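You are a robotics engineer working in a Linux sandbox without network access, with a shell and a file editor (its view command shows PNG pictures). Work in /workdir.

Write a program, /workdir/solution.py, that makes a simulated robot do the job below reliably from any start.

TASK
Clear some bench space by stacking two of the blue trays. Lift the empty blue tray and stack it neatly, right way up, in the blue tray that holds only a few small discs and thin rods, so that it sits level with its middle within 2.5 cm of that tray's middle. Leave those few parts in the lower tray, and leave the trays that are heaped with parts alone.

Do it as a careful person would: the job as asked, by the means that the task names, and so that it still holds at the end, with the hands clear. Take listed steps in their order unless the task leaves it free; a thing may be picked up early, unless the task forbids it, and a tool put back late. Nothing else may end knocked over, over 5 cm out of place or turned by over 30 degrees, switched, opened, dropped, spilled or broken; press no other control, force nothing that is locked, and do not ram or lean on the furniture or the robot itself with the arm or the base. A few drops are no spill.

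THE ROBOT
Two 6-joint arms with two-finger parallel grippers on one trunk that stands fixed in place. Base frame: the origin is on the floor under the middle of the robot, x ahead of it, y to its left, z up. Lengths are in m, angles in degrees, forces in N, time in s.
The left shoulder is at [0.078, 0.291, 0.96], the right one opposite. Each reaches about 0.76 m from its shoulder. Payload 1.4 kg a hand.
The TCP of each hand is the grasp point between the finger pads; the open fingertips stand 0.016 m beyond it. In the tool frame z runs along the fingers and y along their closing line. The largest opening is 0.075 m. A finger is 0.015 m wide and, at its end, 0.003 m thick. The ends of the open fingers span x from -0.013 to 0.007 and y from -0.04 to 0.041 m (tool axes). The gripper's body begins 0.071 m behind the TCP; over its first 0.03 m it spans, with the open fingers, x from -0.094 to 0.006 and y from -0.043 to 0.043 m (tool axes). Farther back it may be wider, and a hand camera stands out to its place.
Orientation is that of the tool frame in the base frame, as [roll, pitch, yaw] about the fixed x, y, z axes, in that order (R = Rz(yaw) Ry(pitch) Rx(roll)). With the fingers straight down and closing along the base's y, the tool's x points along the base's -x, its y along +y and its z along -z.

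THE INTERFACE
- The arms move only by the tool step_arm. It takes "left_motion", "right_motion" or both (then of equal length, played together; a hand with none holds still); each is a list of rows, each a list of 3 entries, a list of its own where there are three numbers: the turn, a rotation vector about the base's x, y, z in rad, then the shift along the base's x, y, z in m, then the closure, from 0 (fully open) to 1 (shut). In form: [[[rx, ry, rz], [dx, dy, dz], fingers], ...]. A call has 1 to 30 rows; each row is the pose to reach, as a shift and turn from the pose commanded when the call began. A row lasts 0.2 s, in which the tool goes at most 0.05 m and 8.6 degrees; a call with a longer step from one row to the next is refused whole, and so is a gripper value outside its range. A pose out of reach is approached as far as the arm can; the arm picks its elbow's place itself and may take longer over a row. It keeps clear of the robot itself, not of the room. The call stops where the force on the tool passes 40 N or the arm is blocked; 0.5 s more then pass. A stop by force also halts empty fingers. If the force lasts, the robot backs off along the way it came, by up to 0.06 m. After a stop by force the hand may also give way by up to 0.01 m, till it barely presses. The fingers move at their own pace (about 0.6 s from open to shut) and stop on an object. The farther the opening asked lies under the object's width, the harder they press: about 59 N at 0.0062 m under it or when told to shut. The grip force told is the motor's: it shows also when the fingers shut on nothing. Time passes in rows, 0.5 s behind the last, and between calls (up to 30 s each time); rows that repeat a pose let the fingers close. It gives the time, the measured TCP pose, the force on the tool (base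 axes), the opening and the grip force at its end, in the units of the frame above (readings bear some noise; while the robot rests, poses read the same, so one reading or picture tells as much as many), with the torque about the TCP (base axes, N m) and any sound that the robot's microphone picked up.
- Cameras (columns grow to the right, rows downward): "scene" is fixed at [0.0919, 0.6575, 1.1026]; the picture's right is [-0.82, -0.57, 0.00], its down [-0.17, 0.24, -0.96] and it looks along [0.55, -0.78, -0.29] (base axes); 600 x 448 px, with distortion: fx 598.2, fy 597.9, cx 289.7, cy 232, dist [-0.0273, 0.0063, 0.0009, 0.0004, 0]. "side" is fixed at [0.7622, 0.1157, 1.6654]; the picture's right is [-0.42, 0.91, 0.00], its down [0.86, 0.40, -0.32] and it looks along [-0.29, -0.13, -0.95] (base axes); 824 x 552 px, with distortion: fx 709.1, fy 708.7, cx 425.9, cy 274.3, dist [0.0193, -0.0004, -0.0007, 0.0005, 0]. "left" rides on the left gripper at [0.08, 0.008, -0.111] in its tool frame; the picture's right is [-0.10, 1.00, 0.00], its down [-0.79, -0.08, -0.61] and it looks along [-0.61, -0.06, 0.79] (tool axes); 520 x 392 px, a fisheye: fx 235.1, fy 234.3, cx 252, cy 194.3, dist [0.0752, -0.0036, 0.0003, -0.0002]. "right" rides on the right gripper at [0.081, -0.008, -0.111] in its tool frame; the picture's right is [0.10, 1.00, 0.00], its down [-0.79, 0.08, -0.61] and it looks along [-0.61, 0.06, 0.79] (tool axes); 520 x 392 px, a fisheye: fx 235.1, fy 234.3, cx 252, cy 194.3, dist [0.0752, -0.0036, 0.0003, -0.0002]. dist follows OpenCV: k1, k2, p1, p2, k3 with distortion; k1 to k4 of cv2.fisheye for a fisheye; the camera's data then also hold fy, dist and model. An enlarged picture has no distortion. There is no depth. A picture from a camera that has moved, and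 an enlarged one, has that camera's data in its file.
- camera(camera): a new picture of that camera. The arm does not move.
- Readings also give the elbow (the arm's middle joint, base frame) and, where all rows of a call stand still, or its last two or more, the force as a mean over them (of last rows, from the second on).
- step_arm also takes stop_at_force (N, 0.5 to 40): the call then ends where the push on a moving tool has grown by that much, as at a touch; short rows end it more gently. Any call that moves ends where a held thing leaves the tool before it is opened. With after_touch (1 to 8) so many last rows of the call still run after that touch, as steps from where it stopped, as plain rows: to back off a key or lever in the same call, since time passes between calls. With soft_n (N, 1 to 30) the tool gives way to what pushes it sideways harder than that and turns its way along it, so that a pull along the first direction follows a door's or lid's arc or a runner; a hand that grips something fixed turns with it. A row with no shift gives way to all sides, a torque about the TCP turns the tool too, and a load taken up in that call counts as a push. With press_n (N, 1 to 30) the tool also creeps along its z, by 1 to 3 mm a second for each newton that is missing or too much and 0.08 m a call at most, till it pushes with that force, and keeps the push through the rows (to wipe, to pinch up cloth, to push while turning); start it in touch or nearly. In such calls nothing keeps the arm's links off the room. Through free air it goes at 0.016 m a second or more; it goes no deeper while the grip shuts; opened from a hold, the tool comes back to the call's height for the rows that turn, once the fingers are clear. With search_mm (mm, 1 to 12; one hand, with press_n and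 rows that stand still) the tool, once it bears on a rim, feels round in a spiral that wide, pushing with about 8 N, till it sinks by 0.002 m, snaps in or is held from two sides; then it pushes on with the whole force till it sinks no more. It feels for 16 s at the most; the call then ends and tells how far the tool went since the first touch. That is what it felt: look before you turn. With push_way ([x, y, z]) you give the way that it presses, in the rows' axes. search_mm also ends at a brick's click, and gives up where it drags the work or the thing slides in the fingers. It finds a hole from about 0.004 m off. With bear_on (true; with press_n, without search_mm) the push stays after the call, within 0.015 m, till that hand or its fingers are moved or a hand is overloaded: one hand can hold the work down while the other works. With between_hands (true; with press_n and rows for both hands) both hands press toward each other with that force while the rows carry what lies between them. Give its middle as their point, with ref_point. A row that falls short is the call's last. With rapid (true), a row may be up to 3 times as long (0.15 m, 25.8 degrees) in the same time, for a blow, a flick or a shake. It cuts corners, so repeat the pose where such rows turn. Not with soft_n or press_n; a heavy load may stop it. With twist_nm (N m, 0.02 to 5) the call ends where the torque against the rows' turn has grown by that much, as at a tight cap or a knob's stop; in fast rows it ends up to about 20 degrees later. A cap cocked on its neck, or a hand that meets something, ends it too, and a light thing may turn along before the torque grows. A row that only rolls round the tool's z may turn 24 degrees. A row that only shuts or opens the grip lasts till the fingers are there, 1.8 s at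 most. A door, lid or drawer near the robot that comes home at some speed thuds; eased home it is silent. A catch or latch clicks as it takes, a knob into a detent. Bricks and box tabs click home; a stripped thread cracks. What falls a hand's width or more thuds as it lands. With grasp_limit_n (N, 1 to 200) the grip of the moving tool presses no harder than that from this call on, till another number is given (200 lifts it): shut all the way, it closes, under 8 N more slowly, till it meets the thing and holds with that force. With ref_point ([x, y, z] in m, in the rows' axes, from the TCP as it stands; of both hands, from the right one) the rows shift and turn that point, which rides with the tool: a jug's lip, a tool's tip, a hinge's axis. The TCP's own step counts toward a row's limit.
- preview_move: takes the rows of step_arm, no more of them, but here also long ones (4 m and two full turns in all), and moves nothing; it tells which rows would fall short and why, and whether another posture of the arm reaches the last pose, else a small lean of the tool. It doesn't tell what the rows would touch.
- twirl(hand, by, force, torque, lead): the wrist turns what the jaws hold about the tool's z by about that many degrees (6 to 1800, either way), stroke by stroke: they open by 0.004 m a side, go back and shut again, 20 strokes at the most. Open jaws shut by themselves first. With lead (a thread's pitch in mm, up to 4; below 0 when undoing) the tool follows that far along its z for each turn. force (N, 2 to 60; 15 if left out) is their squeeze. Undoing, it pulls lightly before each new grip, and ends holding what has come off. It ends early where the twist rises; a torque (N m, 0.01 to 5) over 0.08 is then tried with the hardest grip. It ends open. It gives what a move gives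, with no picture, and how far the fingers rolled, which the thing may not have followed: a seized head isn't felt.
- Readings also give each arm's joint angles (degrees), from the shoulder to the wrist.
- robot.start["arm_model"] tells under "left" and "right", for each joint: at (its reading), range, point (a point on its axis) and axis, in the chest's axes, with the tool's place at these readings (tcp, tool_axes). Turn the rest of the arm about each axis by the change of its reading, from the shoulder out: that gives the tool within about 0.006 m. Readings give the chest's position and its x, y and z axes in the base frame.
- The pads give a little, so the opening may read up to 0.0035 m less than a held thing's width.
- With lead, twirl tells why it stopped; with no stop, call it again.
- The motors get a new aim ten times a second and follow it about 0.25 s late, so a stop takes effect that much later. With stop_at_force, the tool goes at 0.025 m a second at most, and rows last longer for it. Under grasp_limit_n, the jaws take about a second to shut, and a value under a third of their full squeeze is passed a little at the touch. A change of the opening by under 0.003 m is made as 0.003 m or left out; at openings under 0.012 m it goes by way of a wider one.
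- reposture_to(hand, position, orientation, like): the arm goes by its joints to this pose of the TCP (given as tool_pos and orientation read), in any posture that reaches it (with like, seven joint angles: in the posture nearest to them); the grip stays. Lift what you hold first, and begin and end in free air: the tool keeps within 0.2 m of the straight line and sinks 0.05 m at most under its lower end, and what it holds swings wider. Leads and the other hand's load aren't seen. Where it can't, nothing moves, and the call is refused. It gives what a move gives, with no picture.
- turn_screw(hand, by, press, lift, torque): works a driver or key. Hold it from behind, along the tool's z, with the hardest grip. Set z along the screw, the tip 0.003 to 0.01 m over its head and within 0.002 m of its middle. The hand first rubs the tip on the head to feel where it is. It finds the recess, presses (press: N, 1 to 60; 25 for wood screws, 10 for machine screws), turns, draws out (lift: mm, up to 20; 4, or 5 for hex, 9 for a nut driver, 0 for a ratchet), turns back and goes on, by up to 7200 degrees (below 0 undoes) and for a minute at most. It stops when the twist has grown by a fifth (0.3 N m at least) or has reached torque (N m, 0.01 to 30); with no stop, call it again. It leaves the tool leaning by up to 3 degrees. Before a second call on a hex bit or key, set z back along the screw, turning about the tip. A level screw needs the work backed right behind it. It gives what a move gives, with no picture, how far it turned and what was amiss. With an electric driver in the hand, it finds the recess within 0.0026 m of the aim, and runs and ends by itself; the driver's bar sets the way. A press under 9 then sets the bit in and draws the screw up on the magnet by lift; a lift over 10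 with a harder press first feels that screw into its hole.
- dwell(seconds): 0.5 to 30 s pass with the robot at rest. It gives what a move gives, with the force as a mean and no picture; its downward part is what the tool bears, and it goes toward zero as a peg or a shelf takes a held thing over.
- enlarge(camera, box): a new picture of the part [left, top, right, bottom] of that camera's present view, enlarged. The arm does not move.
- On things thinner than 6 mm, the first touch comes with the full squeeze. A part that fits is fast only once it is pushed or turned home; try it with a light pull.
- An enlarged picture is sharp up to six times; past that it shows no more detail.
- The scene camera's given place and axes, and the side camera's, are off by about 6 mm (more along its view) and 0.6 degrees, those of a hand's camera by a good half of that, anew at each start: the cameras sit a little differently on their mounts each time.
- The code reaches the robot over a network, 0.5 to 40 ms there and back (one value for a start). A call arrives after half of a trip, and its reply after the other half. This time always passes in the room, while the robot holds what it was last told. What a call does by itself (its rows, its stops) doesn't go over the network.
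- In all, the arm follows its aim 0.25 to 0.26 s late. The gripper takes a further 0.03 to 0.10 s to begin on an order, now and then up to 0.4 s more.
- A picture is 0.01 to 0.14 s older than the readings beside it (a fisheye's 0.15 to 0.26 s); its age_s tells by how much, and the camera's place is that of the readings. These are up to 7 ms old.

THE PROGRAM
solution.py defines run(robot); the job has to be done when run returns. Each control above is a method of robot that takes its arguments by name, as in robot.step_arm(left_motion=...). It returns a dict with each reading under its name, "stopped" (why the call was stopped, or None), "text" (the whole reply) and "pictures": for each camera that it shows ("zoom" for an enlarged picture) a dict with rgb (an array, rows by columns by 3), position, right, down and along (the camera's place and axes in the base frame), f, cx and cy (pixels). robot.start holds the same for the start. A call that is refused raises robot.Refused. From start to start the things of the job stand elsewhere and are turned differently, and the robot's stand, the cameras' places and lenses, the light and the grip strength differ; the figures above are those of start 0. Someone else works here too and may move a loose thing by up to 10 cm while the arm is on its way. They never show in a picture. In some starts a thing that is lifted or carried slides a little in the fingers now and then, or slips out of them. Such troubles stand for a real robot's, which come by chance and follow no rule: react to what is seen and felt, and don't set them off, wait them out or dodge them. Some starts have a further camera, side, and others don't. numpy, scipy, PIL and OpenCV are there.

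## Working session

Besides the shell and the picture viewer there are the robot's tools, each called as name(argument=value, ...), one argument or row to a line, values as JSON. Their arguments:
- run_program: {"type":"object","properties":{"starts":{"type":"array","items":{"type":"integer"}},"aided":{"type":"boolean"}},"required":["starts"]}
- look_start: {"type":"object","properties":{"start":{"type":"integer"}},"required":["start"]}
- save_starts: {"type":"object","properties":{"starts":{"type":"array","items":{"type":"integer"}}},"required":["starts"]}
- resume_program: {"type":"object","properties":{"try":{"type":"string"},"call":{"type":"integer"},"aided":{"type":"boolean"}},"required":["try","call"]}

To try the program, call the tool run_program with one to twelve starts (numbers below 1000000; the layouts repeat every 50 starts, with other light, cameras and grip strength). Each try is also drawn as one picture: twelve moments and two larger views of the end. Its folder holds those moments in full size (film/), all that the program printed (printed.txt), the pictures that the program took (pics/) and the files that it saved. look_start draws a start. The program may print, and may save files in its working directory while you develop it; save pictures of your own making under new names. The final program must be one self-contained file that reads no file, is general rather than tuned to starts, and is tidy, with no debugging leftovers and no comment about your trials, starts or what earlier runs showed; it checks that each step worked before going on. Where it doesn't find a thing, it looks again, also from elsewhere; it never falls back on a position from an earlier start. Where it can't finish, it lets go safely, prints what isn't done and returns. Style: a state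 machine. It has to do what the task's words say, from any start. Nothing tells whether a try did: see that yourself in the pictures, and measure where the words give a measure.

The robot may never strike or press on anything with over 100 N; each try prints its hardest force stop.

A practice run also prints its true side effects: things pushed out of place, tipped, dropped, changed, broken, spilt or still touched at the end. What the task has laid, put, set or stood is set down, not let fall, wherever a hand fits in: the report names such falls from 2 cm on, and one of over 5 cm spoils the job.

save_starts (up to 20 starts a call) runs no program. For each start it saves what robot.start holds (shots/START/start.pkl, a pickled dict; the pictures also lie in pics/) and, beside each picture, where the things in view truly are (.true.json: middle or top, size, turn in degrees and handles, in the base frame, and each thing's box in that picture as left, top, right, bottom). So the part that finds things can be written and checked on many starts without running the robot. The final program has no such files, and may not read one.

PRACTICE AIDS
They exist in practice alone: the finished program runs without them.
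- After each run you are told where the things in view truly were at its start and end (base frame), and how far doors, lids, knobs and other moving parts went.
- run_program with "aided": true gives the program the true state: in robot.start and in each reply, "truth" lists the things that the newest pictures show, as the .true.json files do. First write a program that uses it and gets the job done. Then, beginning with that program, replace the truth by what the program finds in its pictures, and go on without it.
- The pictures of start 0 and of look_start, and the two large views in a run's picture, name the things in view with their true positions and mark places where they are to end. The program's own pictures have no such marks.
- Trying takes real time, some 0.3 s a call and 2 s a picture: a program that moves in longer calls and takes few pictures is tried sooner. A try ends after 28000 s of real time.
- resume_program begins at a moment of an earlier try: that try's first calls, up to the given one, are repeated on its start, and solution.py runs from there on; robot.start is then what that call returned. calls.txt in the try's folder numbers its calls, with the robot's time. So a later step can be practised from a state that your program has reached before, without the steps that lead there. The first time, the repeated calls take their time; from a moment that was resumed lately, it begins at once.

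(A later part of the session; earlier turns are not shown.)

```bash
cd /workdir && ls && wc -l src/*.py && cat runs/032_start1/dev.txt | head -200
```

```text
bad.pkl
bypos.py
core.py
covers.pkl
dev_tail.py
devlib.py
exp_funnel.py
exp_head.py
exp_press.py
exp_press2.py
exp_rep.py
exp_slide.py
full.py
good_v1.py
good_v2.py
grips.py
kin.py
mk.py
mont.py
nest.py
pics
replay.py
runs
shape.py
shots
solution.py
src
src_v1
start0
summ.py
t1.py
t10.py
t11.py
t12.py
t13.py
t14.py
t15.py
t16.py
t17.py
t18.py
t19.py
t2.py
t20.py
t21.py
t22.py
t23.py
t24.py
t25.py
t26.py
t27.py
t28.py
t29.py
t3.py
t30.py
t4.py
t5.py
t6.py
t7.py
t8.py
t9.py
v.sh
ws.py
zoom.py
  172 src/a_geom.py
  312 src/b_vision.py
  219 src/c_arm.py
  164 src/d_trays.py
  158 src/e_plan.py
  243 src/f_job.py
 1268 total
SURVEY t=0
  #1 identify ok 1.9s S(609 -64 786 y135.2 t0.1)[611 -64 786 y135 t0] K(510 248 786 y40.0 t0.0)[511 255 786 y40 t0] 1.00 1.00
    OFFSETS {'right': [1.9, 3.8, 1.5], 'left': [-0.3, 0.0, 4.4]}
CHOOSE t=6
    right swing 0  grip [ 98.   8. -10.] z [-0.45 -0.5  -0.74] err [ 1.3  0.4 -2.6 -0.7  2.2 -1.2] w 0.0325
APPROACH t=6
  #2 track ok 0.4s S(608 -64 785 y135.3 t0.4)[611 -64 786 y135 t0] K(508 250 786 y40.1 t0.0)[511 255 786 y40 t0] 1.00 0.99
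GRASP t=15
  #3 track ok 0.4s S(609 -64 786 y135.3 t0.4)[611 -64 786 y135 t0] K(509 249 786 y40.2 t0.0)[511 255 786 y40 t0] 1.00 0.98
  #4 track ok 0.4s S(609 -64 786 y135.3 t0.4)[611 -64 786 y135 t0] K(508 250 786 y40.2 t0.0)[511 255 786 y40 t0] 0.99 1.00
  #5 track ok 0.4s S(609 -64 786 y135.3 t0.4)[611 -64 786 y135 t0] K(508 250 786 y40.2 t0.0)[511 255 786 y40 t0] 0.98 1.00
    right swing 0  grip [ 98.   8. -10.] z [-0.45 -0.5  -0.74] err [ 1.1 -2.3 -5.  -2.5  0.8 -1. ] w 0.0087
LIFT t=29
  #6 track ok 0.4s S(607 -64 859 y135.4 t0.5)[610 -64 859 y135 t0] K(508 251 786 y40.1 t0.1)[511 255 786 y40 t0] 0.96 0.99
    right swing 1  grip [ 97.  11. -11.] z [-0.44 -0.51 -0.74] err [-2.  -5.9 -6.9 -2.3  0.5 -1. ] w 0.0087
    FORCED DROP AT 1.0
SET_ASIDE t=40
RELEASE t=40
SURVEY t=47
  #7 track ok 4.9s S(517 237 812 y40.0 t5.3)[518 245 811 y39 t5] K(508 248 786 y40.3 t0.0)[511 255 786 y40 t0] 0.99 1.00
CHOOSE t=53
    left swing 0  grip [99. 20. -8.] z [-0.52  0.   -0.86] err [-1.8 -0.6  2.4  1.5 -3.1 -0.4] w 0.0328
APPROACH t=53
  #8 track ok 0.3s S(515 240 811 y39.9 t5.2)[518 245 811 y39 t5] K(507 250 786 y40.4 t0.0)[511 255 786 y40 t0] 0.99 1.00
GRASP t=63
  #9 track ok 1.2s S(515 241 811 y39.9 t5.2)[518 245 811 y39 t5] K(508 251 786 y40.4 t0.0)[511 255 786 y40 t0] 0.95 0.97
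  #10 track ok 0.3s S(518 233 814 y39.9 t5.3)[518 245 811 y39 t5] K(507 248 786 y41.0 t0.0)[511 255 786 y40 t0] 1.00 1.00
  #11 track ok 0.3s S(518 234 814 y40.0 t5.3)[518 245 811 y39 t5] K(507 248 786 y41.3 t0.0)[511 255 786 y40 t0] 0.98 0.97
  #12 track ok 0.3s S(517 231 814 y39.0 t5.4)[518 242 811 y38 t5] K(507 248 786 y41.0 t0.0)[511 255 786 y40 t0] 0.96 0.97
  #13 track ok 0.3s S(518 231 814 y38.9 t5.5)[517 242 811 y38 t5] K(508 248 786 y40.9 t0.0)[511 255 786 y40 t0] 0.98 1.00
  #14 track ok 0.3s S(517 231 814 y38.8 t5.4)[517 242 811 y38 t5] K(507 248 786 y41.1 t0.0)[511 255 786 y40 t0] 0.97 0.92
    left swing 0  grip [99. 20. -8.] z [-0.52  0.   -0.86] err [-8.9 -1.1 -3.2  2.9 -3.3  1.6] w 0.0199
SURVEY t=92
  #15 track ok 0.3s S(517 233 813 y38.7 t5.5)[517 242 811 y38 t5] K(508 247 786 y41.3 t0.0)[511 255 786 y40 t0] 0.99 0.95
CHOOSE t=96
    left swing 0  grip [99. 20. -8.] z [-0.52  0.   -0.86] err [ 1.1 -0.  -0.4  1.1 -3.5 -0.8] w 0.0328
APPROACH t=96
  #16 track ok 0.3s S(516 235 813 y38.7 t5.4)[517 242 811 y38 t5] K(508 249 786 y40.7 t0.0)[511 255 786 y40 t0] 1.00 0.98
GRASP t=101
  #17 track ok 0.8s S(514 238 811 y38.8 t5.3)[517 242 811 y38 t5] K(507 250 786 y40.4 t0.0)[511 255 786 y40 t0] 0.95 1.00
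  #18 track ok 0.2s S(515 236 812 y38.9 t5.3)[517 242 811 y38 t5] K(507 250 786 y41.0 t0.0)[511 255 786 y40 t0] 0.95 0.99
  #19 track ok 0.3s S(515 236 812 y38.9 t5.3)[517 242 811 y38 t5] K(507 249 786 y40.8 t0.0)[511 255 786 y40 t0] 0.97 1.00
  #20 track ok 0.3s S(515 235 812 y38.8 t5.3)[517 242 811 y38 t5] K(506 249 786 y41.0 t0.0)[511 255 786 y40 t0] 0.97 0.99
  #21 track ok 0.3s S(515 235 812 y38.9 t5.3)[517 242 811 y38 t5] K(506 249 786 y41.0 t0.0)[511 255 786 y40 t0] 0.97 0.97
    left swing 0  grip [99. 20. -8.] z [-0.52  0.   -0.86] err [-0.1  2.5 -0.4  1.7 -2.2  2.4] w 0.0095
LIFT t=120
  #22 track ok 0.3s S(511 233 831 y34.5 t9.7)[511 236 832 y34 t9] K(506 247 786 y38.5 t0.0)[510 253 786 y38 t0] 0.97 1.00
  #23 track ok 0.5s S(513 228 836 y31.6 t14.2)[513 229 837 y31 t14] K(507 247 786 y38.1 t0.0)[510 253 786 y38 t0] 0.94 0.99
    left swing 23  grip [106.  36.   1.] z [-0.8  -0.09 -0.6 ] err [-3.6 -9.3  3.1 -0.1 -2.6 -1.4] w 0.0081
SET_ASIDE t=128
RELEASE t=130
SURVEY t=137
  #24 track ok 0.3s S(515 237 812 y35.0 t5.4)[518 243 811 y34 t5] K(506 252 786 y37.3 t0.0)[511 258 786 y36 t0] 0.98 0.98
CHOOSE t=141
    left swing 0  grip [99. 20. -8.] z [-0.52  0.   -0.86] err [ 0.9  0.4  1.5  1.5 -2.9 -0.6] w 0.0333
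APPROACH t=141
  #25 track ok 0.3s S(514 238 811 y34.9 t5.4)[518 243 811 y34 t5] K(506 253 786 y37.1 t0.0)[511 258 786 y36 t0] 0.96 0.95
GRASP t=146
  #26 track ok 0.3s S(514 238 811 y34.9 t5.4)[518 243 811 y34 t5] K(506 253 785 y37.1 t0.0)[511 258 786 y36 t0] 0.95 0.94
  #27 track ok 1.2s S(515 237 812 y35.1 t5.4)[518 243 811 y34 t5] K(506 252 786 y37.7 t0.0)[511 258 786 y36 t0] 0.92 0.96
  #28 track ok 0.5s S(515 237 812 y35.0 t5.4)[518 243 811 y34 t5] K(506 252 786 y37.7 t0.0)[511 258 786 y36 t0] 0.92 0.98
  #29 track ok 1.1s S(516 234 813 y35.2 t5.4)[518 243 811 y34 t5] K(506 250 786 y37.6 t0.0)[511 258 786 y36 t0] 0.95 1.00
    left swing 0  grip [99. 20. -8.] z [-0.52  0.   -0.86] err [ 0.5  2.2  1.3  1.4 -2.3  2.2] w 0.0333
SURVEY t=166
  #30 track ok 0.3s S(516 235 812 y35.0 t5.5)[518 243 811 y34 t5] K(506 251 786 y37.7 t0.0)[511 258 786 y36 t0] 0.97 0.97
CHOOSE t=170
    left swing 0  grip [99. 20. -8.] z [-0.52  0.   -0.86] err [ 0.4  0.7  1.8  1.4 -3.1 -0.7] w 0.0333
APPROACH t=170
  #31 track ok 0.3s S(515 237 812 y35.0 t5.4)[518 243 811 y34 t5] K(506 252 786 y37.4 t0.0)[511 258 786 y36 t0] 0.96 0.94
GRASP t=176
  #32 track ok 0.3s S(515 238 811 y34.9 t5.4)[518 243 811 y34 t5] K(507 252 786 y37.1 t0.0)[511 258 786 y36 t0] 0.96 0.94
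  #33 track ok 1.1s S(516 236 812 y35.2 t5.4)[518 243 811 y34 t5] K(506 251 786 y37.7 t0.0)[511 258 786 y36 t0] 0.93 0.97
  #34 track ok 1.3s S(517 233 813 y35.2 t5.5)[518 243 811 y34 t5] K(506 251 786 y37.6 t0.0)[511 258 786 y36 t0] 0.95 1.00
  #35 track ok 1.3s S(517 233 813 y35.0 t5.5)[517 242 811 y34 t5] K(506 250 786 y38.2 t0.0)[511 258 786 y36 t0] 0.95 0.96
    left swing 0  grip [99. 20. -8.] z [-0.52  0.   -0.86] err [-10.1   0.6  -1.5   2.2  -3.5   2. ] w 0.0333
SURVEY t=198
  #36 track ok 0.3s S(516 235 812 y34.9 t5.5)[517 242 811 y34 t5] K(507 251 786 y37.5 t0.0)[511 258 786 y36 t0] 0.98 0.97
CHOOSE t=202
    right swing 0  grip [98. 24. -9.] z [-0.5  -0.26 -0.83] err [ 2.6  1.7  2.  -0.9  2.3 -0.9] w 0.0325
APPROACH t=202
  #37 track ok 0.3s S(514 237 811 y35.0 t5.4)[517 242 811 y34 t5] K(508 252 786 y36.7 t0.0)[511 258 786 y36 t0] 0.97 1.00
GRASP t=210
  #38 track ok 0.3s S(514 238 811 y34.8 t5.4)[517 242 811 y34 t5] K(508 252 786 y36.5 t0.0)[511 258 786 y36 t0] 0.98 1.00
  #39 track ok 0.3s S(514 239 811 y35.0 t5.3)[517 242 811 y34 t5] K(509 252 786 y36.4 t0.0)[511 258 786 y36 t0] 0.98 1.00
  #40 track ok 0.2s S(514 240 811 y35.1 t5.6)[518 243 812 y35 t6] K(510 253 786 y36.4 t0.0)[512 259 786 y36 t0] 0.98 1.00
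  #41 track ok 0.3s S(515 240 811 y35.5 t5.6)[519 243 813 y35 t6] K(511 253 786 y36.2 t0.0)[513 258 787 y37 t0] 0.98 1.00
    right swing 0  grip [98. 24. -9.] z [-0.5  -0.26 -0.83] err [-4.  -6.  -9.4 -4.1  1.  -2.5] w 0.0132
LIFT t=230
  #42 track FAIL 1.5s S(515 240 811 y35.5 t5.6)[517 253 905 y36 t21] K(511 253 786 y36.2 t0.0)[508 267 815 y38 t19] 0.05 0.23
    right swing 0  grip [98. 24. -9.] z [-0.5  -0.26 -0.83] err [-4.  -6.  -9.4 -4.1  1.  -2.5] w 0.0118
SET_ASIDE t=234
RELEASE t=239
SURVEY t=245
  #43 track ok 0.5s S(519 250 813 y35.6 t5.5)[521 258 812 y35 t5] K(510 266 786 y38.3 t0.0)[514 274 786 y37 t0] 0.99 1.00
CHOOSE t=251
    left swing 0  grip [99. 20. -8.] z [-0.52  0.   -0.86] err [ 0.5  0.1 -0.7  1.3 -3.4 -0.8] w 0.0333
APPROACH t=251
  #44 track ok 0.3s S(519 252 812 y35.6 t5.4)[521 258 812 y35 t5] K(510 267 786 y38.0 t0.0)[514 274 786 y37 t0] 0.99 0.91
GRASP t=257
  #45 track ok 1.3s S(518 253 812 y35.6 t5.4)[521 258 812 y35 t5] K(510 269 786 y37.7 t0.0)[514 274 786 y37 t0] 0.95 0.93
  #46 track ok 0.2s S(520 249 814 y35.8 t5.5)[521 258 812 y35 t5] K(510 266 786 y38.7 t0.0)[514 274 786 y37 t0] 1.00 0.99
  #47 track ok 0.2s S(521 247 814 y35.8 t5.5)[521 258 812 y35 t5] K(511 266 786 y38.1 t0.0)[514 274 786 y37 t0] 0.96 1.00
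  #48 track ok 0.3s S(521 247 814 y35.9 t5.5)[521 258 812 y35 t5] K(511 266 786 y38.1 t0.0)[514 274 786 y37 t0] 0.99 0.87
    left swing 0  grip [99. 20. -8.] z [-0.52  0.   -0.86] err [-8.6  0.2 -2.9  3.  -3.5  2.1] w 0.0092
LIFT t=274
  #49 track ok 0.3s S(521 255 836 y33.5 t11.8)[520 259 837 y33 t12] K(512 267 786 y37.2 t0.0)[514 274 786 y37 t0] 0.96 0.99
  #50 track ok 0.4s S(521 251 852 y32.1 t6.9)[521 257 852 y31 t7] K(512 267 787 y37.3 t0.0)[514 274 786 y37 t0] 0.98 0.99
  #51 track ok 0.3s S(521 254 864 y32.3 t0.6)[523 259 865 y32 t1] K(512 268 786 y37.3 t0.0)[514 274 786 y37 t0] 1.00 0.98
    left swing 15  grip [96. 40.  0.] z [-0.72  0.01 -0.69] err [ 1.4 -3.5  6.3 -0.9 -2.  -2.6] w 0.0084
CARRY t=284
  #52 track ok 0.3s S(509 267 858 y37.3 t0.1)[512 271 860 y37 t0] K(510 269 786 y37.5 t0.0)[514 274 786 y37 t0] 0.97 1.00
    left swing 18  grip [ 98.  39. -11.] z [-0.76  0.   -0.65] err [-3.  -4.8 -5.7  1.1 -4.6 -2.7] w 0.0084
ALIGN t=287
  #53 track ok 0.4s S(510 278 847 y37.7 t5.0)[514 283 849 y37 t5] K(511 270 786 y36.9 t0.0)[514 274 786 y37 t0] 0.96 1.00
    left swing 17  grip [104.  44.  -3.] z [-0.74 -0.03 -0.67] err [ -6.  -10.5   1.9   0.5  -2.7  -0.8] w 0.0084 rel [-4.4 -7.1 61.2 -3.   4.   0.8] corners [38.8 25.2 25.5 11.8]
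INSERT t=290
  #54 track ok 0.4s S(510 268 812 y37.0 t0.3)[515 268 814 y36 t1] K(510 264 786 y37.0 t0.0)[514 268 786 y36 t0] 1.00 1.00
    left swing 17  grip [105.  45.  -1.] z [-0.74 -0.03 -0.67] err [-5.8 -9.5  2.8  0.5 -2.5 -0.7] w 0.0084 rel [-2.6 -3.3 26.4  0.3  0.1 -0.1] corners [-10.1  -8.7 -10.4  -9. ]
RELEASE t=305
SURVEY t=312
  #55 track ok 0.3s S(511 264 813 y36.8 t0.5)[515 268 814 y36 t1] K(510 262 786 y36.8 t0.0)[514 268 786 y36 t0] 1.00 1.00
Done: the empty tray sits level in the tray with the few parts.
SUMMARY SURV:8 CHOO:7 APPR:7 GRAS:7 LIFT:4 CARR:2 SET_:3 RELE:4 ALIG:1 INSE:1 fails 1 swings ['l1', 'l23', 'l0', 'l15', 'i17']
```

```bash
cd /workdir && cat src/f_job.py
```

```text
# ----------------------------------------------------------------------------- state machine

# Postures, the same for either arm, from which its camera sees the bench past the fingers.
LOOKOUTS = np.radians([(-5, -22, 92, 70, 82, -40), (-44, -11, 114, 72, 32, 93), (40, -25, 100, 72, 128, -15)])


class State(Enum):
    SURVEY = auto()
    CHOOSE = auto()
    APPROACH = auto()
    GRASP = auto()
    LIFT = auto()
    CARRY = auto()
    ALIGN = auto()
    INSERT = auto()
    SET_ASIDE = auto()
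    RELEASE = auto()
    GIVE_UP = auto()
    END = auto()


MOST_VISITS = {State.SURVEY: 16, State.GRASP: 9, State.CARRY: 24, State.ALIGN: 24, State.INSERT: 8}


class Job:
    """Each state is a method that acts, checks the result and returns the next state."""

    def __init__(self, robot):
        self.rig = Rig(robot)
        self.trays = Trays(self.rig)
        self.visits = Counter()
        self.lookout = 0
        self.grasp_tries = 0
        self.places = None
        self.plan = None
        self.arm = None
        self.grip = None
        self.aside = None
        self.corner = None

    def run(self):
        state = State.SURVEY
        while state is not State.END:
            self.visits[state] += 1
            if self.visits[state] > MOST_VISITS.get(state, np.inf):
                state = State.GIVE_UP
            state = getattr(self, state.name.lower())()

    @property
    def holding(self):
        return self.arm is not None and self.arm.opening == 0 and self.arm.width > FLANGE_WIDTH

    @property
    def swing(self):
        """By how many degrees the tray has turned in the fingers."""
        return sizes(gap(self.plan.grip, self.grip))[1]

    @property
    def over_kit(self):
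        return is_over(self.trays.spare, self.trays.kit)

    def survey(self):
        """With both hands up and clear, find the trays and see whether they are stacked."""
        trays = self.trays
        posture = LOOKOUTS[self.lookout % len(LOOKOUTS)]
        for arm in self.rig.arms.values():
            if not arm.is_at(posture):
                arm.travel(posture, GRIP_OPENING)
        if not (trays.find_again() or trays.identify()):
            self.lookout += 1
            return State.SURVEY
        if is_nested(trays.spare, trays.kit):
            print("Done: the empty tray sits level in the tray with the few parts.")
            return State.END
        return State.CHOOSE

    def choose(self):
        """Choose the hand and the grip: the best, or a lesser one when grasps keep going wrong."""
        self.places = self.trays.spare, self.trays.kit
        plans = filter(is_clear, all_plans(self.rig.arms.values(), *self.places))
        choices = list(itertools.islice(plans, max(1, self.grasp_tries)))
        if not choices:
            self.lookout += 1
            return State.SURVEY
        self.plan = choices[-1]
        self.arm, self.grip = self.plan.arm, self.plan.grip
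        self.grasp_tries += 1
        return State.APPROACH

    def approach(self):
        """Bring the hand over the wall that it is to pinch."""
        hover = backed_off(self.trays.spare @ self.grip, HOVER)
        posture = self.arm.posture_for(shifted(hover, OVER_HOVER * UP))
        arrived = self.arm.travel(posture, GRIP_OPENING) and self.arm.move(hover)
        return State.GRASP if arrived and self._still_there() else self._withdraw()

    def grasp(self):
        """Put the fingers round the wall step by step, see that they are, and shut them."""
        if not all(self._close_in(*step) for step in GRASP_STEPS):
            return self._withdraw()
        self.arm.set_opening(0.0)
        if not WALL_WIDTH[0] < self.arm.width < WALL_WIDTH[1]:
            return State.RELEASE
        self.grasp_tries = 0
        self.aside = self.trays.spare if self.plan.waystation is None else self.plan.waystation
        return State.LIFT

    def lift(self):
        """Raise the tray, level, till all of it is at carrying height. If it slides, take it anew."""
        for _ in range(3):
            spare = self.trays.spare
            self.arm.move(level_pose(*spare[:2, 3], yaw_of(spare), RIM_Z + CARRY_HEIGHT) @ self.grip, SLOW, 2)
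            if not self._watch() or (self.swing > SLIGHT_SWING and self.visits[State.SET_ASIDE] < 2):
                break
            if place(self.trays.spare, RIM_POINTS)[:, 2].min() > RIM_Z + CARRY_HEIGHT - 0.012:
                return State.CARRY if self.plan.waystation is None else State.SET_ASIDE
        return State.SET_ASIDE

    def carry(self):
        """Carry the tray one leg of the way to over the kit tray."""
        spare, kit = self.trays.spare, self.trays.kit
        turn = self._turn_within_reach()
        if turn is None:
            return State.SET_ASIDE
        length = np.linalg.norm((kit - spare)[:2, 3])
        legs = int(max(length / 0.2, abs(turn) / 0.8)) + 1
        rows = int(max(length / 0.02, abs(turn) / 0.06) / legs) + 1
        tools = [tray @ self.grip for tray in carry_poses(spare, kit, turn, np.arange(1, rows + 1) / rows / legs)]
        if self.arm.follow(tools):
            self.arm.move(tools[-1], SLOW)
        if not self._watch():
            return State.SET_ASIDE
        return State.ALIGN if self.over_kit else State.CARRY

    def align(self):
        """Hold the tray just over the kit tray's rim, leaning down to either corner of the held wall."""
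        held = np.abs(self.grip[:2, 3]).argmax()
        self.corner = np.full(2, (-1.0) ** self.visits[State.INSERT])
        self.corner[held] = np.sign(self.grip[held, 3])
        self.arm.move(self._entering(*ENTRY_START) @ self.grip, SLOW, 3)
        if not self._watch():
            return State.SET_ASIDE
        if not self.over_kit:
            return State.LIFT
        length, angle = sizes(gap(self._entering(*ENTRY_START), self.trays.spare))
        return State.INSERT if length < 0.005 and angle < 1.5 else State.ALIGN

    def insert(self):
        """Dip the low corner in, slide it up to the kit tray's walls, and let the rest down."""
        for step in ENTRY_STEPS:
            if not self.arm.move(self._entering(*step) @ self.grip, SLOW / 3, 3, 0.0015):
                break
        held = self._watch()
        depth = GOOD_DEPTH if held and self.visits[State.INSERT] < 3 else LEAST_DEPTH
        if is_nested(self.trays.spare, self.trays.kit, depth):
            return State.RELEASE
        return State.ALIGN if held else State.SET_ASIDE

    def set_aside(self):
        """Set the tray down to take it anew: on the kit tray if it is over that, else at its former place.

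        The hand leans as it did when it gripped, so a tray that has swung in it is laid level again.
        """
        spare, kit = self.trays.spare, self.trays.kit
        goal = shifted(twin(kit, spare), UP * TRAY_HEIGHT) if self.over_kit else self.aside
        stops = [goal @ pose(self.plan.grip[:3, :3], self.grip[:3, 3])]
        if not (self.over_kit or is_over(spare, goal)):
            high = raised(spare, CARRY_HEIGHT) @ self.grip
            stops[:0] = high, shifted(stops[0], UP * max((high - stops[0])[2, 3], 0))
        for stop in stops:
            if self.holding:
                self.arm.move(stop, SLOW, 2)
                self.trays.spare = self.arm.pose @ inverse(self.grip)
        if self.holding:
            self.trays.spare = goal
        return State.RELEASE

    def release(self):
        """Let the tray's support take its weight, then open the fingers as they draw back."""
        arm = self.arm
        arm.unload()
        parts = np.minimum(np.arange(1, 8) / 5, 1)
        arm.follow([backed_off(arm.pose, 0.008 * part) for part in parts],
                   list(arm.width + (GRIP_OPENING - arm.width) * parts))
        return self._withdraw()

    def give_up(self):
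        if self.holding:
            self.set_aside()
            self.release()
        print("Not done: the empty tray could not be seen to sit level in the tray with the few parts.")
        return State.END

    def _close_in(self, short, opening):
        """One step of a grasp. Tells whether the hand was seen to get there, with the trays in place."""
        for _ in range(3):
            target = backed_off(self.trays.spare @ self.grip, short)
            if not (self.arm.move(target, SLOW, 3, opening=opening) and self._still_there()):
                break
            length, angle = sizes(gap(self.arm.pose, backed_off(self.trays.spare @ self.grip, short)))
            if length < 0.004 + short / 4 and angle < 3:
                return True
        return False

    def _withdraw(self):
        """Draw the open fingers back along themselves, then up."""
        start = self.arm.pose
        for distance in (0.015, 0.03, 0.06):
            self.arm.move(backed_off(start, distance), SLOW)
        self.arm.move(shifted(self.arm.pose, OVER_HOVER * UP))
        return State.SURVEY

    def _still_there(self):
        """Look at the trays. Tells whether both stand where they stood when the grip was chosen."""
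        if not self.trays.track(self.trays.spare):
            return False
        steps = [sizes(gap(old, new)) for old, new in zip(self.places, (self.trays.spare, self.trays.kit))]
        return all(length < 0.012 and angle < 5 for length, angle in steps)

    def _watch(self):
        """Look at the trays and measure how the held one lies in the hand. Tells whether it is still held well."""
        expected = self.arm.pose @ inverse(self.grip)
        if not self.holding or not self.trays.track(expected, self.arm.pose[:3, 3]):
            self.trays.spare = expected
            return False
        self.grip = inverse(self.trays.spare) @ self.arm.pose
        return self.holding and self.swing < MOST_SWING

    def _turn_within_reach(self):
        spare, goal = self.trays.spare, seat(self.trays.kit)
        turns = turns_onto(spare, goal)
        rooms = room_along(self.arm, [[tray @ self.grip for tray in delivery(spare, goal, turn)] for turn in turns])
        best = 0 if rooms[0] > min(rooms[1], LEAST_ROOM) else 1
        return turns[best] if rooms[best] > 0 else None

    def _entering(self, lean, press, depth):
        return entering(twin(self.trays.kit, self.trays.spare), self.corner, lean, press, depth)


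def run(robot):
    Job(robot).run()
```

```bash
cd /workdir && cat src/a_geom.py src/c_arm.py
```

```text
"""Stack the empty blue tray in the blue tray that holds a few small parts.

The trays are found by fitting the outline of their rim to the pictures of all cameras at once.
One hand pinches a wall of the empty tray, with the fingers leaning under its flange, while the
other hand serves as a further camera. A state machine (class Job) checks every step and repeats
it, or an earlier one, when a tray has moved or slipped.

Poses are 4 x 4 matrices in the base frame. A tray's frame lies in the middle of its rim, with x
across, y along and z up.
"""
import itertools
from collections import Counter, namedtuple
from copy import copy
from enum import Enum, auto
from statistics import median_low

import cv2
import numpy as np
from scipy.linalg import block_diag
from scipy.spatial import ConvexHull
from scipy.spatial.transform import Rotation

BENCH_Z = 0.75
TRAY_HALF = np.array([0.1075, 0.1425])
TRAY_HEIGHT = 0.036
TRAY_CORNER = 0.024
TRAY_FLANGE = 0.009
TRAY_LIP = 0.004
TRAY_FOOT_INSET = 0.020
NESTED_HEIGHT = 0.028
RIM_Z = BENCH_Z + TRAY_HEIGHT

HANDS = ("left", "right")
FULL_OPENING = 0.075
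FINGERTIP = 0.016
UP = np.array([0.0, 0.0, 1.0])


# ---------------------------------------------------------------------------------- geometry

def rot(vector):
    return Rotation.from_rotvec(vector).as_matrix()


def rotvec(matrix):
    return Rotation.from_matrix(matrix).as_rotvec()


def pose(axes=None, origin=(0.0, 0.0, 0.0)):
    frame = np.eye(4)
    if axes is not None:
        frame[:3, :3] = axes
    frame[:3, 3] = origin
    return frame


def inverse(frame):
    return pose(frame[:3, :3].T, -frame[:3, :3].T @ frame[:3, 3])


def place(frame, points):
    return points @ frame[:3, :3].T + frame[:3, 3]


def unit(vectors):
    return vectors / np.maximum(np.linalg.norm(vectors, axis=-1, keepdims=True), 1e-9)


def gap(start, end):
    """Shift and turn (base axes) that lead from one pose to another."""
    return np.r_[end[:3, 3] - start[:3, 3], rotvec(end[:3, :3] @ start[:3, :3].T)]


def nudged(frame, step):
    return pose(rot(step[3:]) @ frame[:3, :3], frame[:3, 3] + step[:3])


def shifted(frame, shift):
    return pose(frame[:3, :3], frame[:3, 3] + shift)


def sizes(step):
    """Length (m) and angle (degrees) of a shift and turn."""
    return np.linalg.norm(step[:3]), np.degrees(np.linalg.norm(step[3:]))


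def yaw_of(frame):
    return np.arctan2(frame[1, 0] - frame[0, 1], frame[0, 0] + frame[1, 1])


def level_pose(x, y, yaw, z=RIM_Z):
    return pose(rot(UP * yaw), (x, y, z))


def half_turned(frame):
    return frame @ pose(rot(UP * np.pi))


def twin(frame, like):
    """Of a tray's two equal poses, the one that is turned most like another pose."""
    return frame if frame[:3, 0] @ like[:3, 0] >= 0 else half_turned(frame)


def box_corners(xs, ys, zs):
    return np.array(list(itertools.product(xs, ys, zs)), float)


class Solid:
    """A convex body that can hide points from a camera."""

    def __init__(self, corners):
        self.corners = corners
        self.planes = np.unique(ConvexHull(corners).equations.round(5), axis=0)

    def hides(self, frame, eye, points, margin=0.0):
        back = inverse(frame)
        eye, points = place(back, eye), place(back, points)
        outside = self.planes[:, :3] @ eye + self.planes[:, 3] - margin
        rate = (points - eye) @ self.planes[:, :3].T
        crossing = -outside / np.where(np.abs(rate) < 1e-9, 1e-9, rate)
        enter = np.where(rate < 0, crossing, 0.0).max(axis=1)
        leave = np.where(rate >= 0, crossing, 1.0).min(axis=1)
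        return np.maximum(enter, 0.0) < np.minimum(leave, 1.0)


def tray_outline(spacing):
    """Points round the rim's outer edge and their outward normals."""
    points, normals = [], []
    core = TRAY_HALF - TRAY_CORNER
    centres = [core * signs for signs in ((1, 1), (-1, 1), (-1, -1), (1, -1))]
    for k, centre in enumerate(centres):
        count = max(2, round(TRAY_CORNER * np.pi / 2 / spacing))
        for angle in (k + (np.arange(count) + 0.5) / count) * np.pi / 2:
            normals.append(np.array([np.cos(angle), np.sin(angle)]))
            points.append(centre + TRAY_CORNER * normals[-1])
        side = centres[(k + 1) % 4] - centre
        count = max(1, round(np.linalg.norm(side) / spacing))
        for share in (np.arange(count) + 0.5) / count:
            normals.append(unit(np.array([side[1], -side[0]])))
            points.append(centre + share * side + TRAY_CORNER * normals[-1])
    zeros = np.zeros((len(points), 1))
    return np.hstack([points, zeros]), np.hstack([normals, zeros])


def tray_solid(*rings):
    """The hull of some rings of the tray, each given by its inset and its depth under the rim."""
    points, normals = tray_outline(0.02)
    return Solid(np.vstack([points - inset * normals - depth * UP for inset, depth in rings]))


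RIM_POINTS, RIM_NORMALS = tray_outline(0.007)
TRAY_BRIM = tray_solid((0.0, 0.0), (0.0, TRAY_LIP))
TRAY_BODY = tray_solid((TRAY_FLANGE - 0.002, 0.0), (TRAY_FOOT_INSET, TRAY_HEIGHT))

FINGER = Solid(np.vstack([box_corners((-0.013, 0.007), (0.0, 0.004), [FINGERTIP]),
                          box_corners((-0.094, 0.007), (0.0, 0.006), [-0.071]),
                          box_corners((-0.045, 0.007), (0.0, 0.030), [-0.058, -0.071])]))
PALM = Solid(box_corners((-0.094, 0.012), (-0.052, 0.052), (-0.105, -0.062)))
WRIST = Solid(box_corners((-0.080, -0.008), (-0.036, 0.036), (-0.20, -0.10)))
CAMERA_STALK = Solid(box_corners((0.0, 0.1), (-0.015, 0.015), (-0.125, -0.095)))
LINK = Solid(box_corners((-0.04, 0.04), (-0.04, 0.04), (-0.04, 0.04)))

# A finger as its hand's camera sees it: along the pad's far edge, over the tip and down the back.
FINGER_OUTLINE = np.array([(-0.038, 0.0, -0.0325), (-0.007, 0.0, 0.013), (0.0062, 0.0, 0.0136),
                           (0.007, 0.0025, 0.0127), (0.0073, 0.0071, -0.0143), (0.0072, 0.0217, -0.0493)])


def hand_solids(opening):
    """The solids of a hand, each with its pose in the tool frame."""
    finger = pose(origin=(0, opening / 2, 0))
    fingers = [(FINGER, np.diag([1.0, side, 1.0, 1.0]) @ finger) for side in (1.0, -1.0)]
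    return fingers + [(solid, np.eye(4)) for solid in (PALM, WRIST, CAMERA_STALK)]


# -------------------------------------------------------------------------------------- arms

ROW_SHIFT = 0.03
ROW_TURN = 6.0
MAX_ROWS = 30
SLOW = 0.012


def tool_pose(readings, hand):
    axes = Rotation.from_euler("xyz", readings[hand + "_orientation"], degrees=True).as_matrix()
    return pose(axes, readings[hand + "_tool_pos"])


def straight_line(start, end, row_shift=ROW_SHIFT, row_turn=ROW_TURN):
    """Poses, a row apart, from just after one pose to another."""
    step = gap(start, end)
    length, angle = sizes(step)
    count = int(max(length / row_shift, angle / row_turn)) + 1
    return [nudged(start, step * (k + 1) / count) for k in range(count)]


class Kinematics:
    """An arm's joints, from the model in robot.start. Angles are in radians."""

    def __init__(self, start, hand):
        model = start["arm_model"][hand]
        chest = pose(np.array(start["chest axes"], float).T, start["chest position"])
        self.hand = hand
        self.moving = [k for k, (low, high) in enumerate(model["range"]) if high > low]
        self.zero = np.radians(model["at"])[self.moving]
        self.low, self.high = np.radians(model["range"])[self.moving].T
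        self.points = place(chest, np.array(model["point"])[self.moving])
        self.axes = unit(np.array(model["axis"])[self.moving] @ chest[:3, :3].T)
        self.tool = chest @ pose(Rotation.from_matrix(np.array(model["tool_axes"]).T).as_matrix(), model["tcp"])
        self.length = np.linalg.norm(np.diff(self.points[1:4], axis=0), axis=1).sum()

    def angles(self, readings):
        return np.radians(readings[self.hand + "_joint angles"])[self.moving]

    def forward(self, angles):
        """Tool poses, and each joint's place and axis, for rows of joint angles."""
        frames = np.tile(np.eye(4), (len(angles), 1, 1))
        points, axes = [], []
        for k, (point, axis) in enumerate(zip(self.points, self.axes)):
            points.append(frames[:, :3, :3] @ point + frames[:, :3, 3])
            axes.append(frames[:, :3, :3] @ axis)
            joint = np.tile(np.eye(4), (len(angles), 1, 1))
            joint[:, :3, :3] = rot(np.outer(angles[:, k] - self.zero[k], axis))
            joint[:, :3, 3] = point - joint[:, :3, :3] @ point
            frames = frames @ joint
        return frames @ self.tool, np.stack(points, axis=1), np.stack(axes, axis=1)

    def solve(self, tools):
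        """Joint angles for tool poses, and the room left: degrees to a joint's end or mm to full stretch."""
        angles = np.tile(np.radians([0.0, 30.0, 80.0, 45.0, 90.0, 0.0]), (len(tools), 1))
        low, high = np.r_[self.low[:2], 0.35, self.low[3:5], -4], np.r_[self.high[:5], 4]
        for _ in range(25):
            frames, points, axes = self.forward(angles)
            turn = rotvec(tools[:, :3, :3] @ frames[:, :3, :3].transpose(0, 2, 1))
            miss = np.c_[tools[:, :3, 3] - frames[:, :3, 3], 0.2 * turn]
            slope = np.dstack([np.cross(axes, frames[:, None, :3, 3] - points), 0.2 * axes])
            step = np.linalg.solve(slope @ slope.transpose(0, 2, 1) + 2e-4 * np.eye(6), slope @ miss[..., None])[..., 0]
            angles = np.clip(angles + step / np.maximum(1, 2 * np.abs(step).max(axis=1))[:, None], low, high)
        slack = 1000 * (self.length - np.linalg.norm(points[:, 3] - points[:, 1], axis=1))
        room = np.minimum(np.degrees(np.minimum(angles - self.low, self.high - angles)).min(axis=1), slack)
        return angles, room - 1000 * np.linalg.norm(miss, axis=1)

    def blockers(self, readings):
        """The solids of this arm, each with its pose."""
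        tool = tool_pose(readings, self.hand)
        parts = [(solid, tool @ frame) for solid, frame in hand_solids(readings[self.hand + "_gripper_width"])]
        joints = self.forward(self.angles(readings)[None])[1][0]
        for a, b in zip(joints[:4], joints[1:5]):
            turn = Rotation.align_vectors([b - a], [UP])[0].as_matrix()
            count = int(np.linalg.norm(b - a) / 0.06) + 2
            parts += [(LINK, pose(turn, centre)) for centre in np.linspace(a, b, count)]
        return [(self.hand, solid, frame) for solid, frame in parts]


class Arm:
    """One arm. Its methods take true poses; error is how far the hand truly lies from its reading."""

    def __init__(self, rig, hand):
        self.rig = rig
        self.hand = hand
        self.joints = Kinematics(rig.readings, hand)
        self.error = np.zeros(6)
        self.command = self.reading
        self.opening = self.width

    @property
    def width(self):
        return self.rig.readings[self.hand + "_gripper_width"]

    @property
    def reading(self):
        return tool_pose(self.rig.readings, self.hand)

    @property
    def pose(self):
        return nudged(self.reading, self.error)

    def _rows(self, steps, openings):
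        closures = np.clip(1 - np.array(openings) / FULL_OPENING, 0, 1)
        return {self.hand + "_motion": [[step[3:].tolist(), step[:3].tolist(), float(closure)]
                                        for step, closure in zip(steps, closures)]}

    def follow(self, poses, openings=None):
        """Go through poses a row apart. Tells whether the arm got through without a stop.

        Rows count from the last command, so the arm keeps its present sag under them.
        """
        openings = [self.opening] * len(poses) if openings is None else openings
        while poses:
            lead = straight_line(self.pose, poses[0], 1.5 * ROW_SHIFT, 1.3 * ROW_TURN)[:-1]
            poses, openings = lead + poses, [self.opening] * len(lead) + openings
            steps = [gap(self.pose, frame) for frame in poses[:MAX_ROWS]]
            try:
                self.rig.readings = self.rig.robot.step_arm(**self._rows(steps, openings))
            except self.rig.robot.Refused:
                return False
            self.opening = openings[len(steps) - 1]
            if self.rig.readings["stopped"]:
                self.command = self.reading
                return False
            self.command = nudged(self.command, steps[-1])
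            poses, openings = poses[MAX_ROWS:], openings[MAX_ROWS:]
        return True

    def move(self, target, row_shift=ROW_SHIFT, tries=1, tolerance=0.002, opening=None):
        """Go straight to a pose, then make up for sag and friction till it is reached."""
        for _ in range(tries):
            poses = straight_line(self.pose, target, row_shift, ROW_TURN * row_shift / ROW_SHIFT)
            if not self.follow(poses, [self.opening if opening is None else opening] * len(poses)):
                return False
            length, angle = sizes(gap(self.pose, target))
            if length < tolerance and angle < 250 * tolerance:
                break
        return True

    def unload(self):
        """Command the pose that the hand already has, so that it no longer bears or pushes anything."""
        return self.move(nudged(self.pose, gap(self.command, self.reading)), SLOW)

    def posture_for(self, target):
        return self.joints.solve(nudged(target, -self.error)[None])[0][0]

    def route(self, posture):
        """Poses, a row apart, that lead to a posture (joint angles) with all joints moving evenly."""
        start = self.joints.angles(self.rig.readings)
        fine = self.joints.forward(np.linspace(start, posture, 41))[0]
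        length, angle = np.max([sizes(gap(a, b)) for a, b in zip(fine, fine[1:])], axis=0)
        count = int(40 * max(length / ROW_SHIFT, angle / ROW_TURN)) + 1
        frames = self.joints.forward(np.linspace(start, posture, count + 1)[1:])[0]
        return [nudged(frame, self.error) for frame in frames]

    def travel(self, posture, opening):
        """Go to a posture through free air."""
        poses = self.route(posture)
        return self.follow(poses, [opening] * len(poses))

    def is_at(self, posture):
        return np.abs(self.joints.angles(self.rig.readings) - posture).max() < 0.1

    def set_opening(self, opening):
        return self.follow([self.pose] * 4, [opening] * 4)

    def can_follow(self, poses):
        """Ask the robot whether the arm gets through these poses clear of the robot itself."""
        rows = self._rows([gap(self.pose, frame) for frame in poses], [self.opening] * len(poses))
        try:
            return "fall short" not in self.rig.robot.preview_move(**rows)["text"]
        except self.rig.robot.Refused:
            return False


class Rig:
    """The robot with its latest readings, its arms and what is known of its cameras' mounts."""

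    def __init__(self, robot):
        self.robot = robot
        self.readings = robot.start
        self.arms = {hand: Arm(self, hand) for hand in HANDS}
        self.cameras = list(robot.start["pictures"])
        self.mounts = {}
        self.camera_offsets = {}

    def take_views(self):
        self.readings = self.robot.dwell(seconds=0.5)
        blockers = [part for arm in self.arms.values() for part in arm.joints.blockers(self.readings)]
        views = []
        for name in self.cameras:
            picture = self.robot.camera(camera=name)["pictures"][name]
            reading = self.arms[name].reading if name in HANDS else pose(origin=picture["position"])
            view = View(name, picture, reading, self._expected_mount(name, reading), blockers)
            if name in HANDS and name not in self.camera_offsets:
                self.camera_offsets[name] = camera_offset(view, self.arms[name].width)
            view.on_mount = shifted(view.on_mount, self.camera_offsets.get(name, 0.0))
            views.append(view)
        return views

    def _calibrated(self, name, reading):
        """Whether a camera has stood still since its mount's true pose was learnt."""
        length, angle = sizes(gap(self.mounts[name][0], reading)) if name in self.mounts else (1, 1)
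        return length < 0.0005 and angle < 0.2

    def _expected_mount(self, name, reading):
        if self._calibrated(name, reading):
            return copy(self.mounts[name][1])
        return Guess(reading, HAND_CAMERA, self.arms[name].pose) if name in HANDS else Guess(reading, FIXED_CAMERA)

    def learn_mounts(self, views):
        for view in views:
            if not self._calibrated(view.name, view.mount_reading):
                self.mounts[view.name] = view.mount_reading, view.mount.learnt()
            if view.name in HANDS:
                self.arms[view.name].error = gap(view.mount_reading, view.mount.pose)
```

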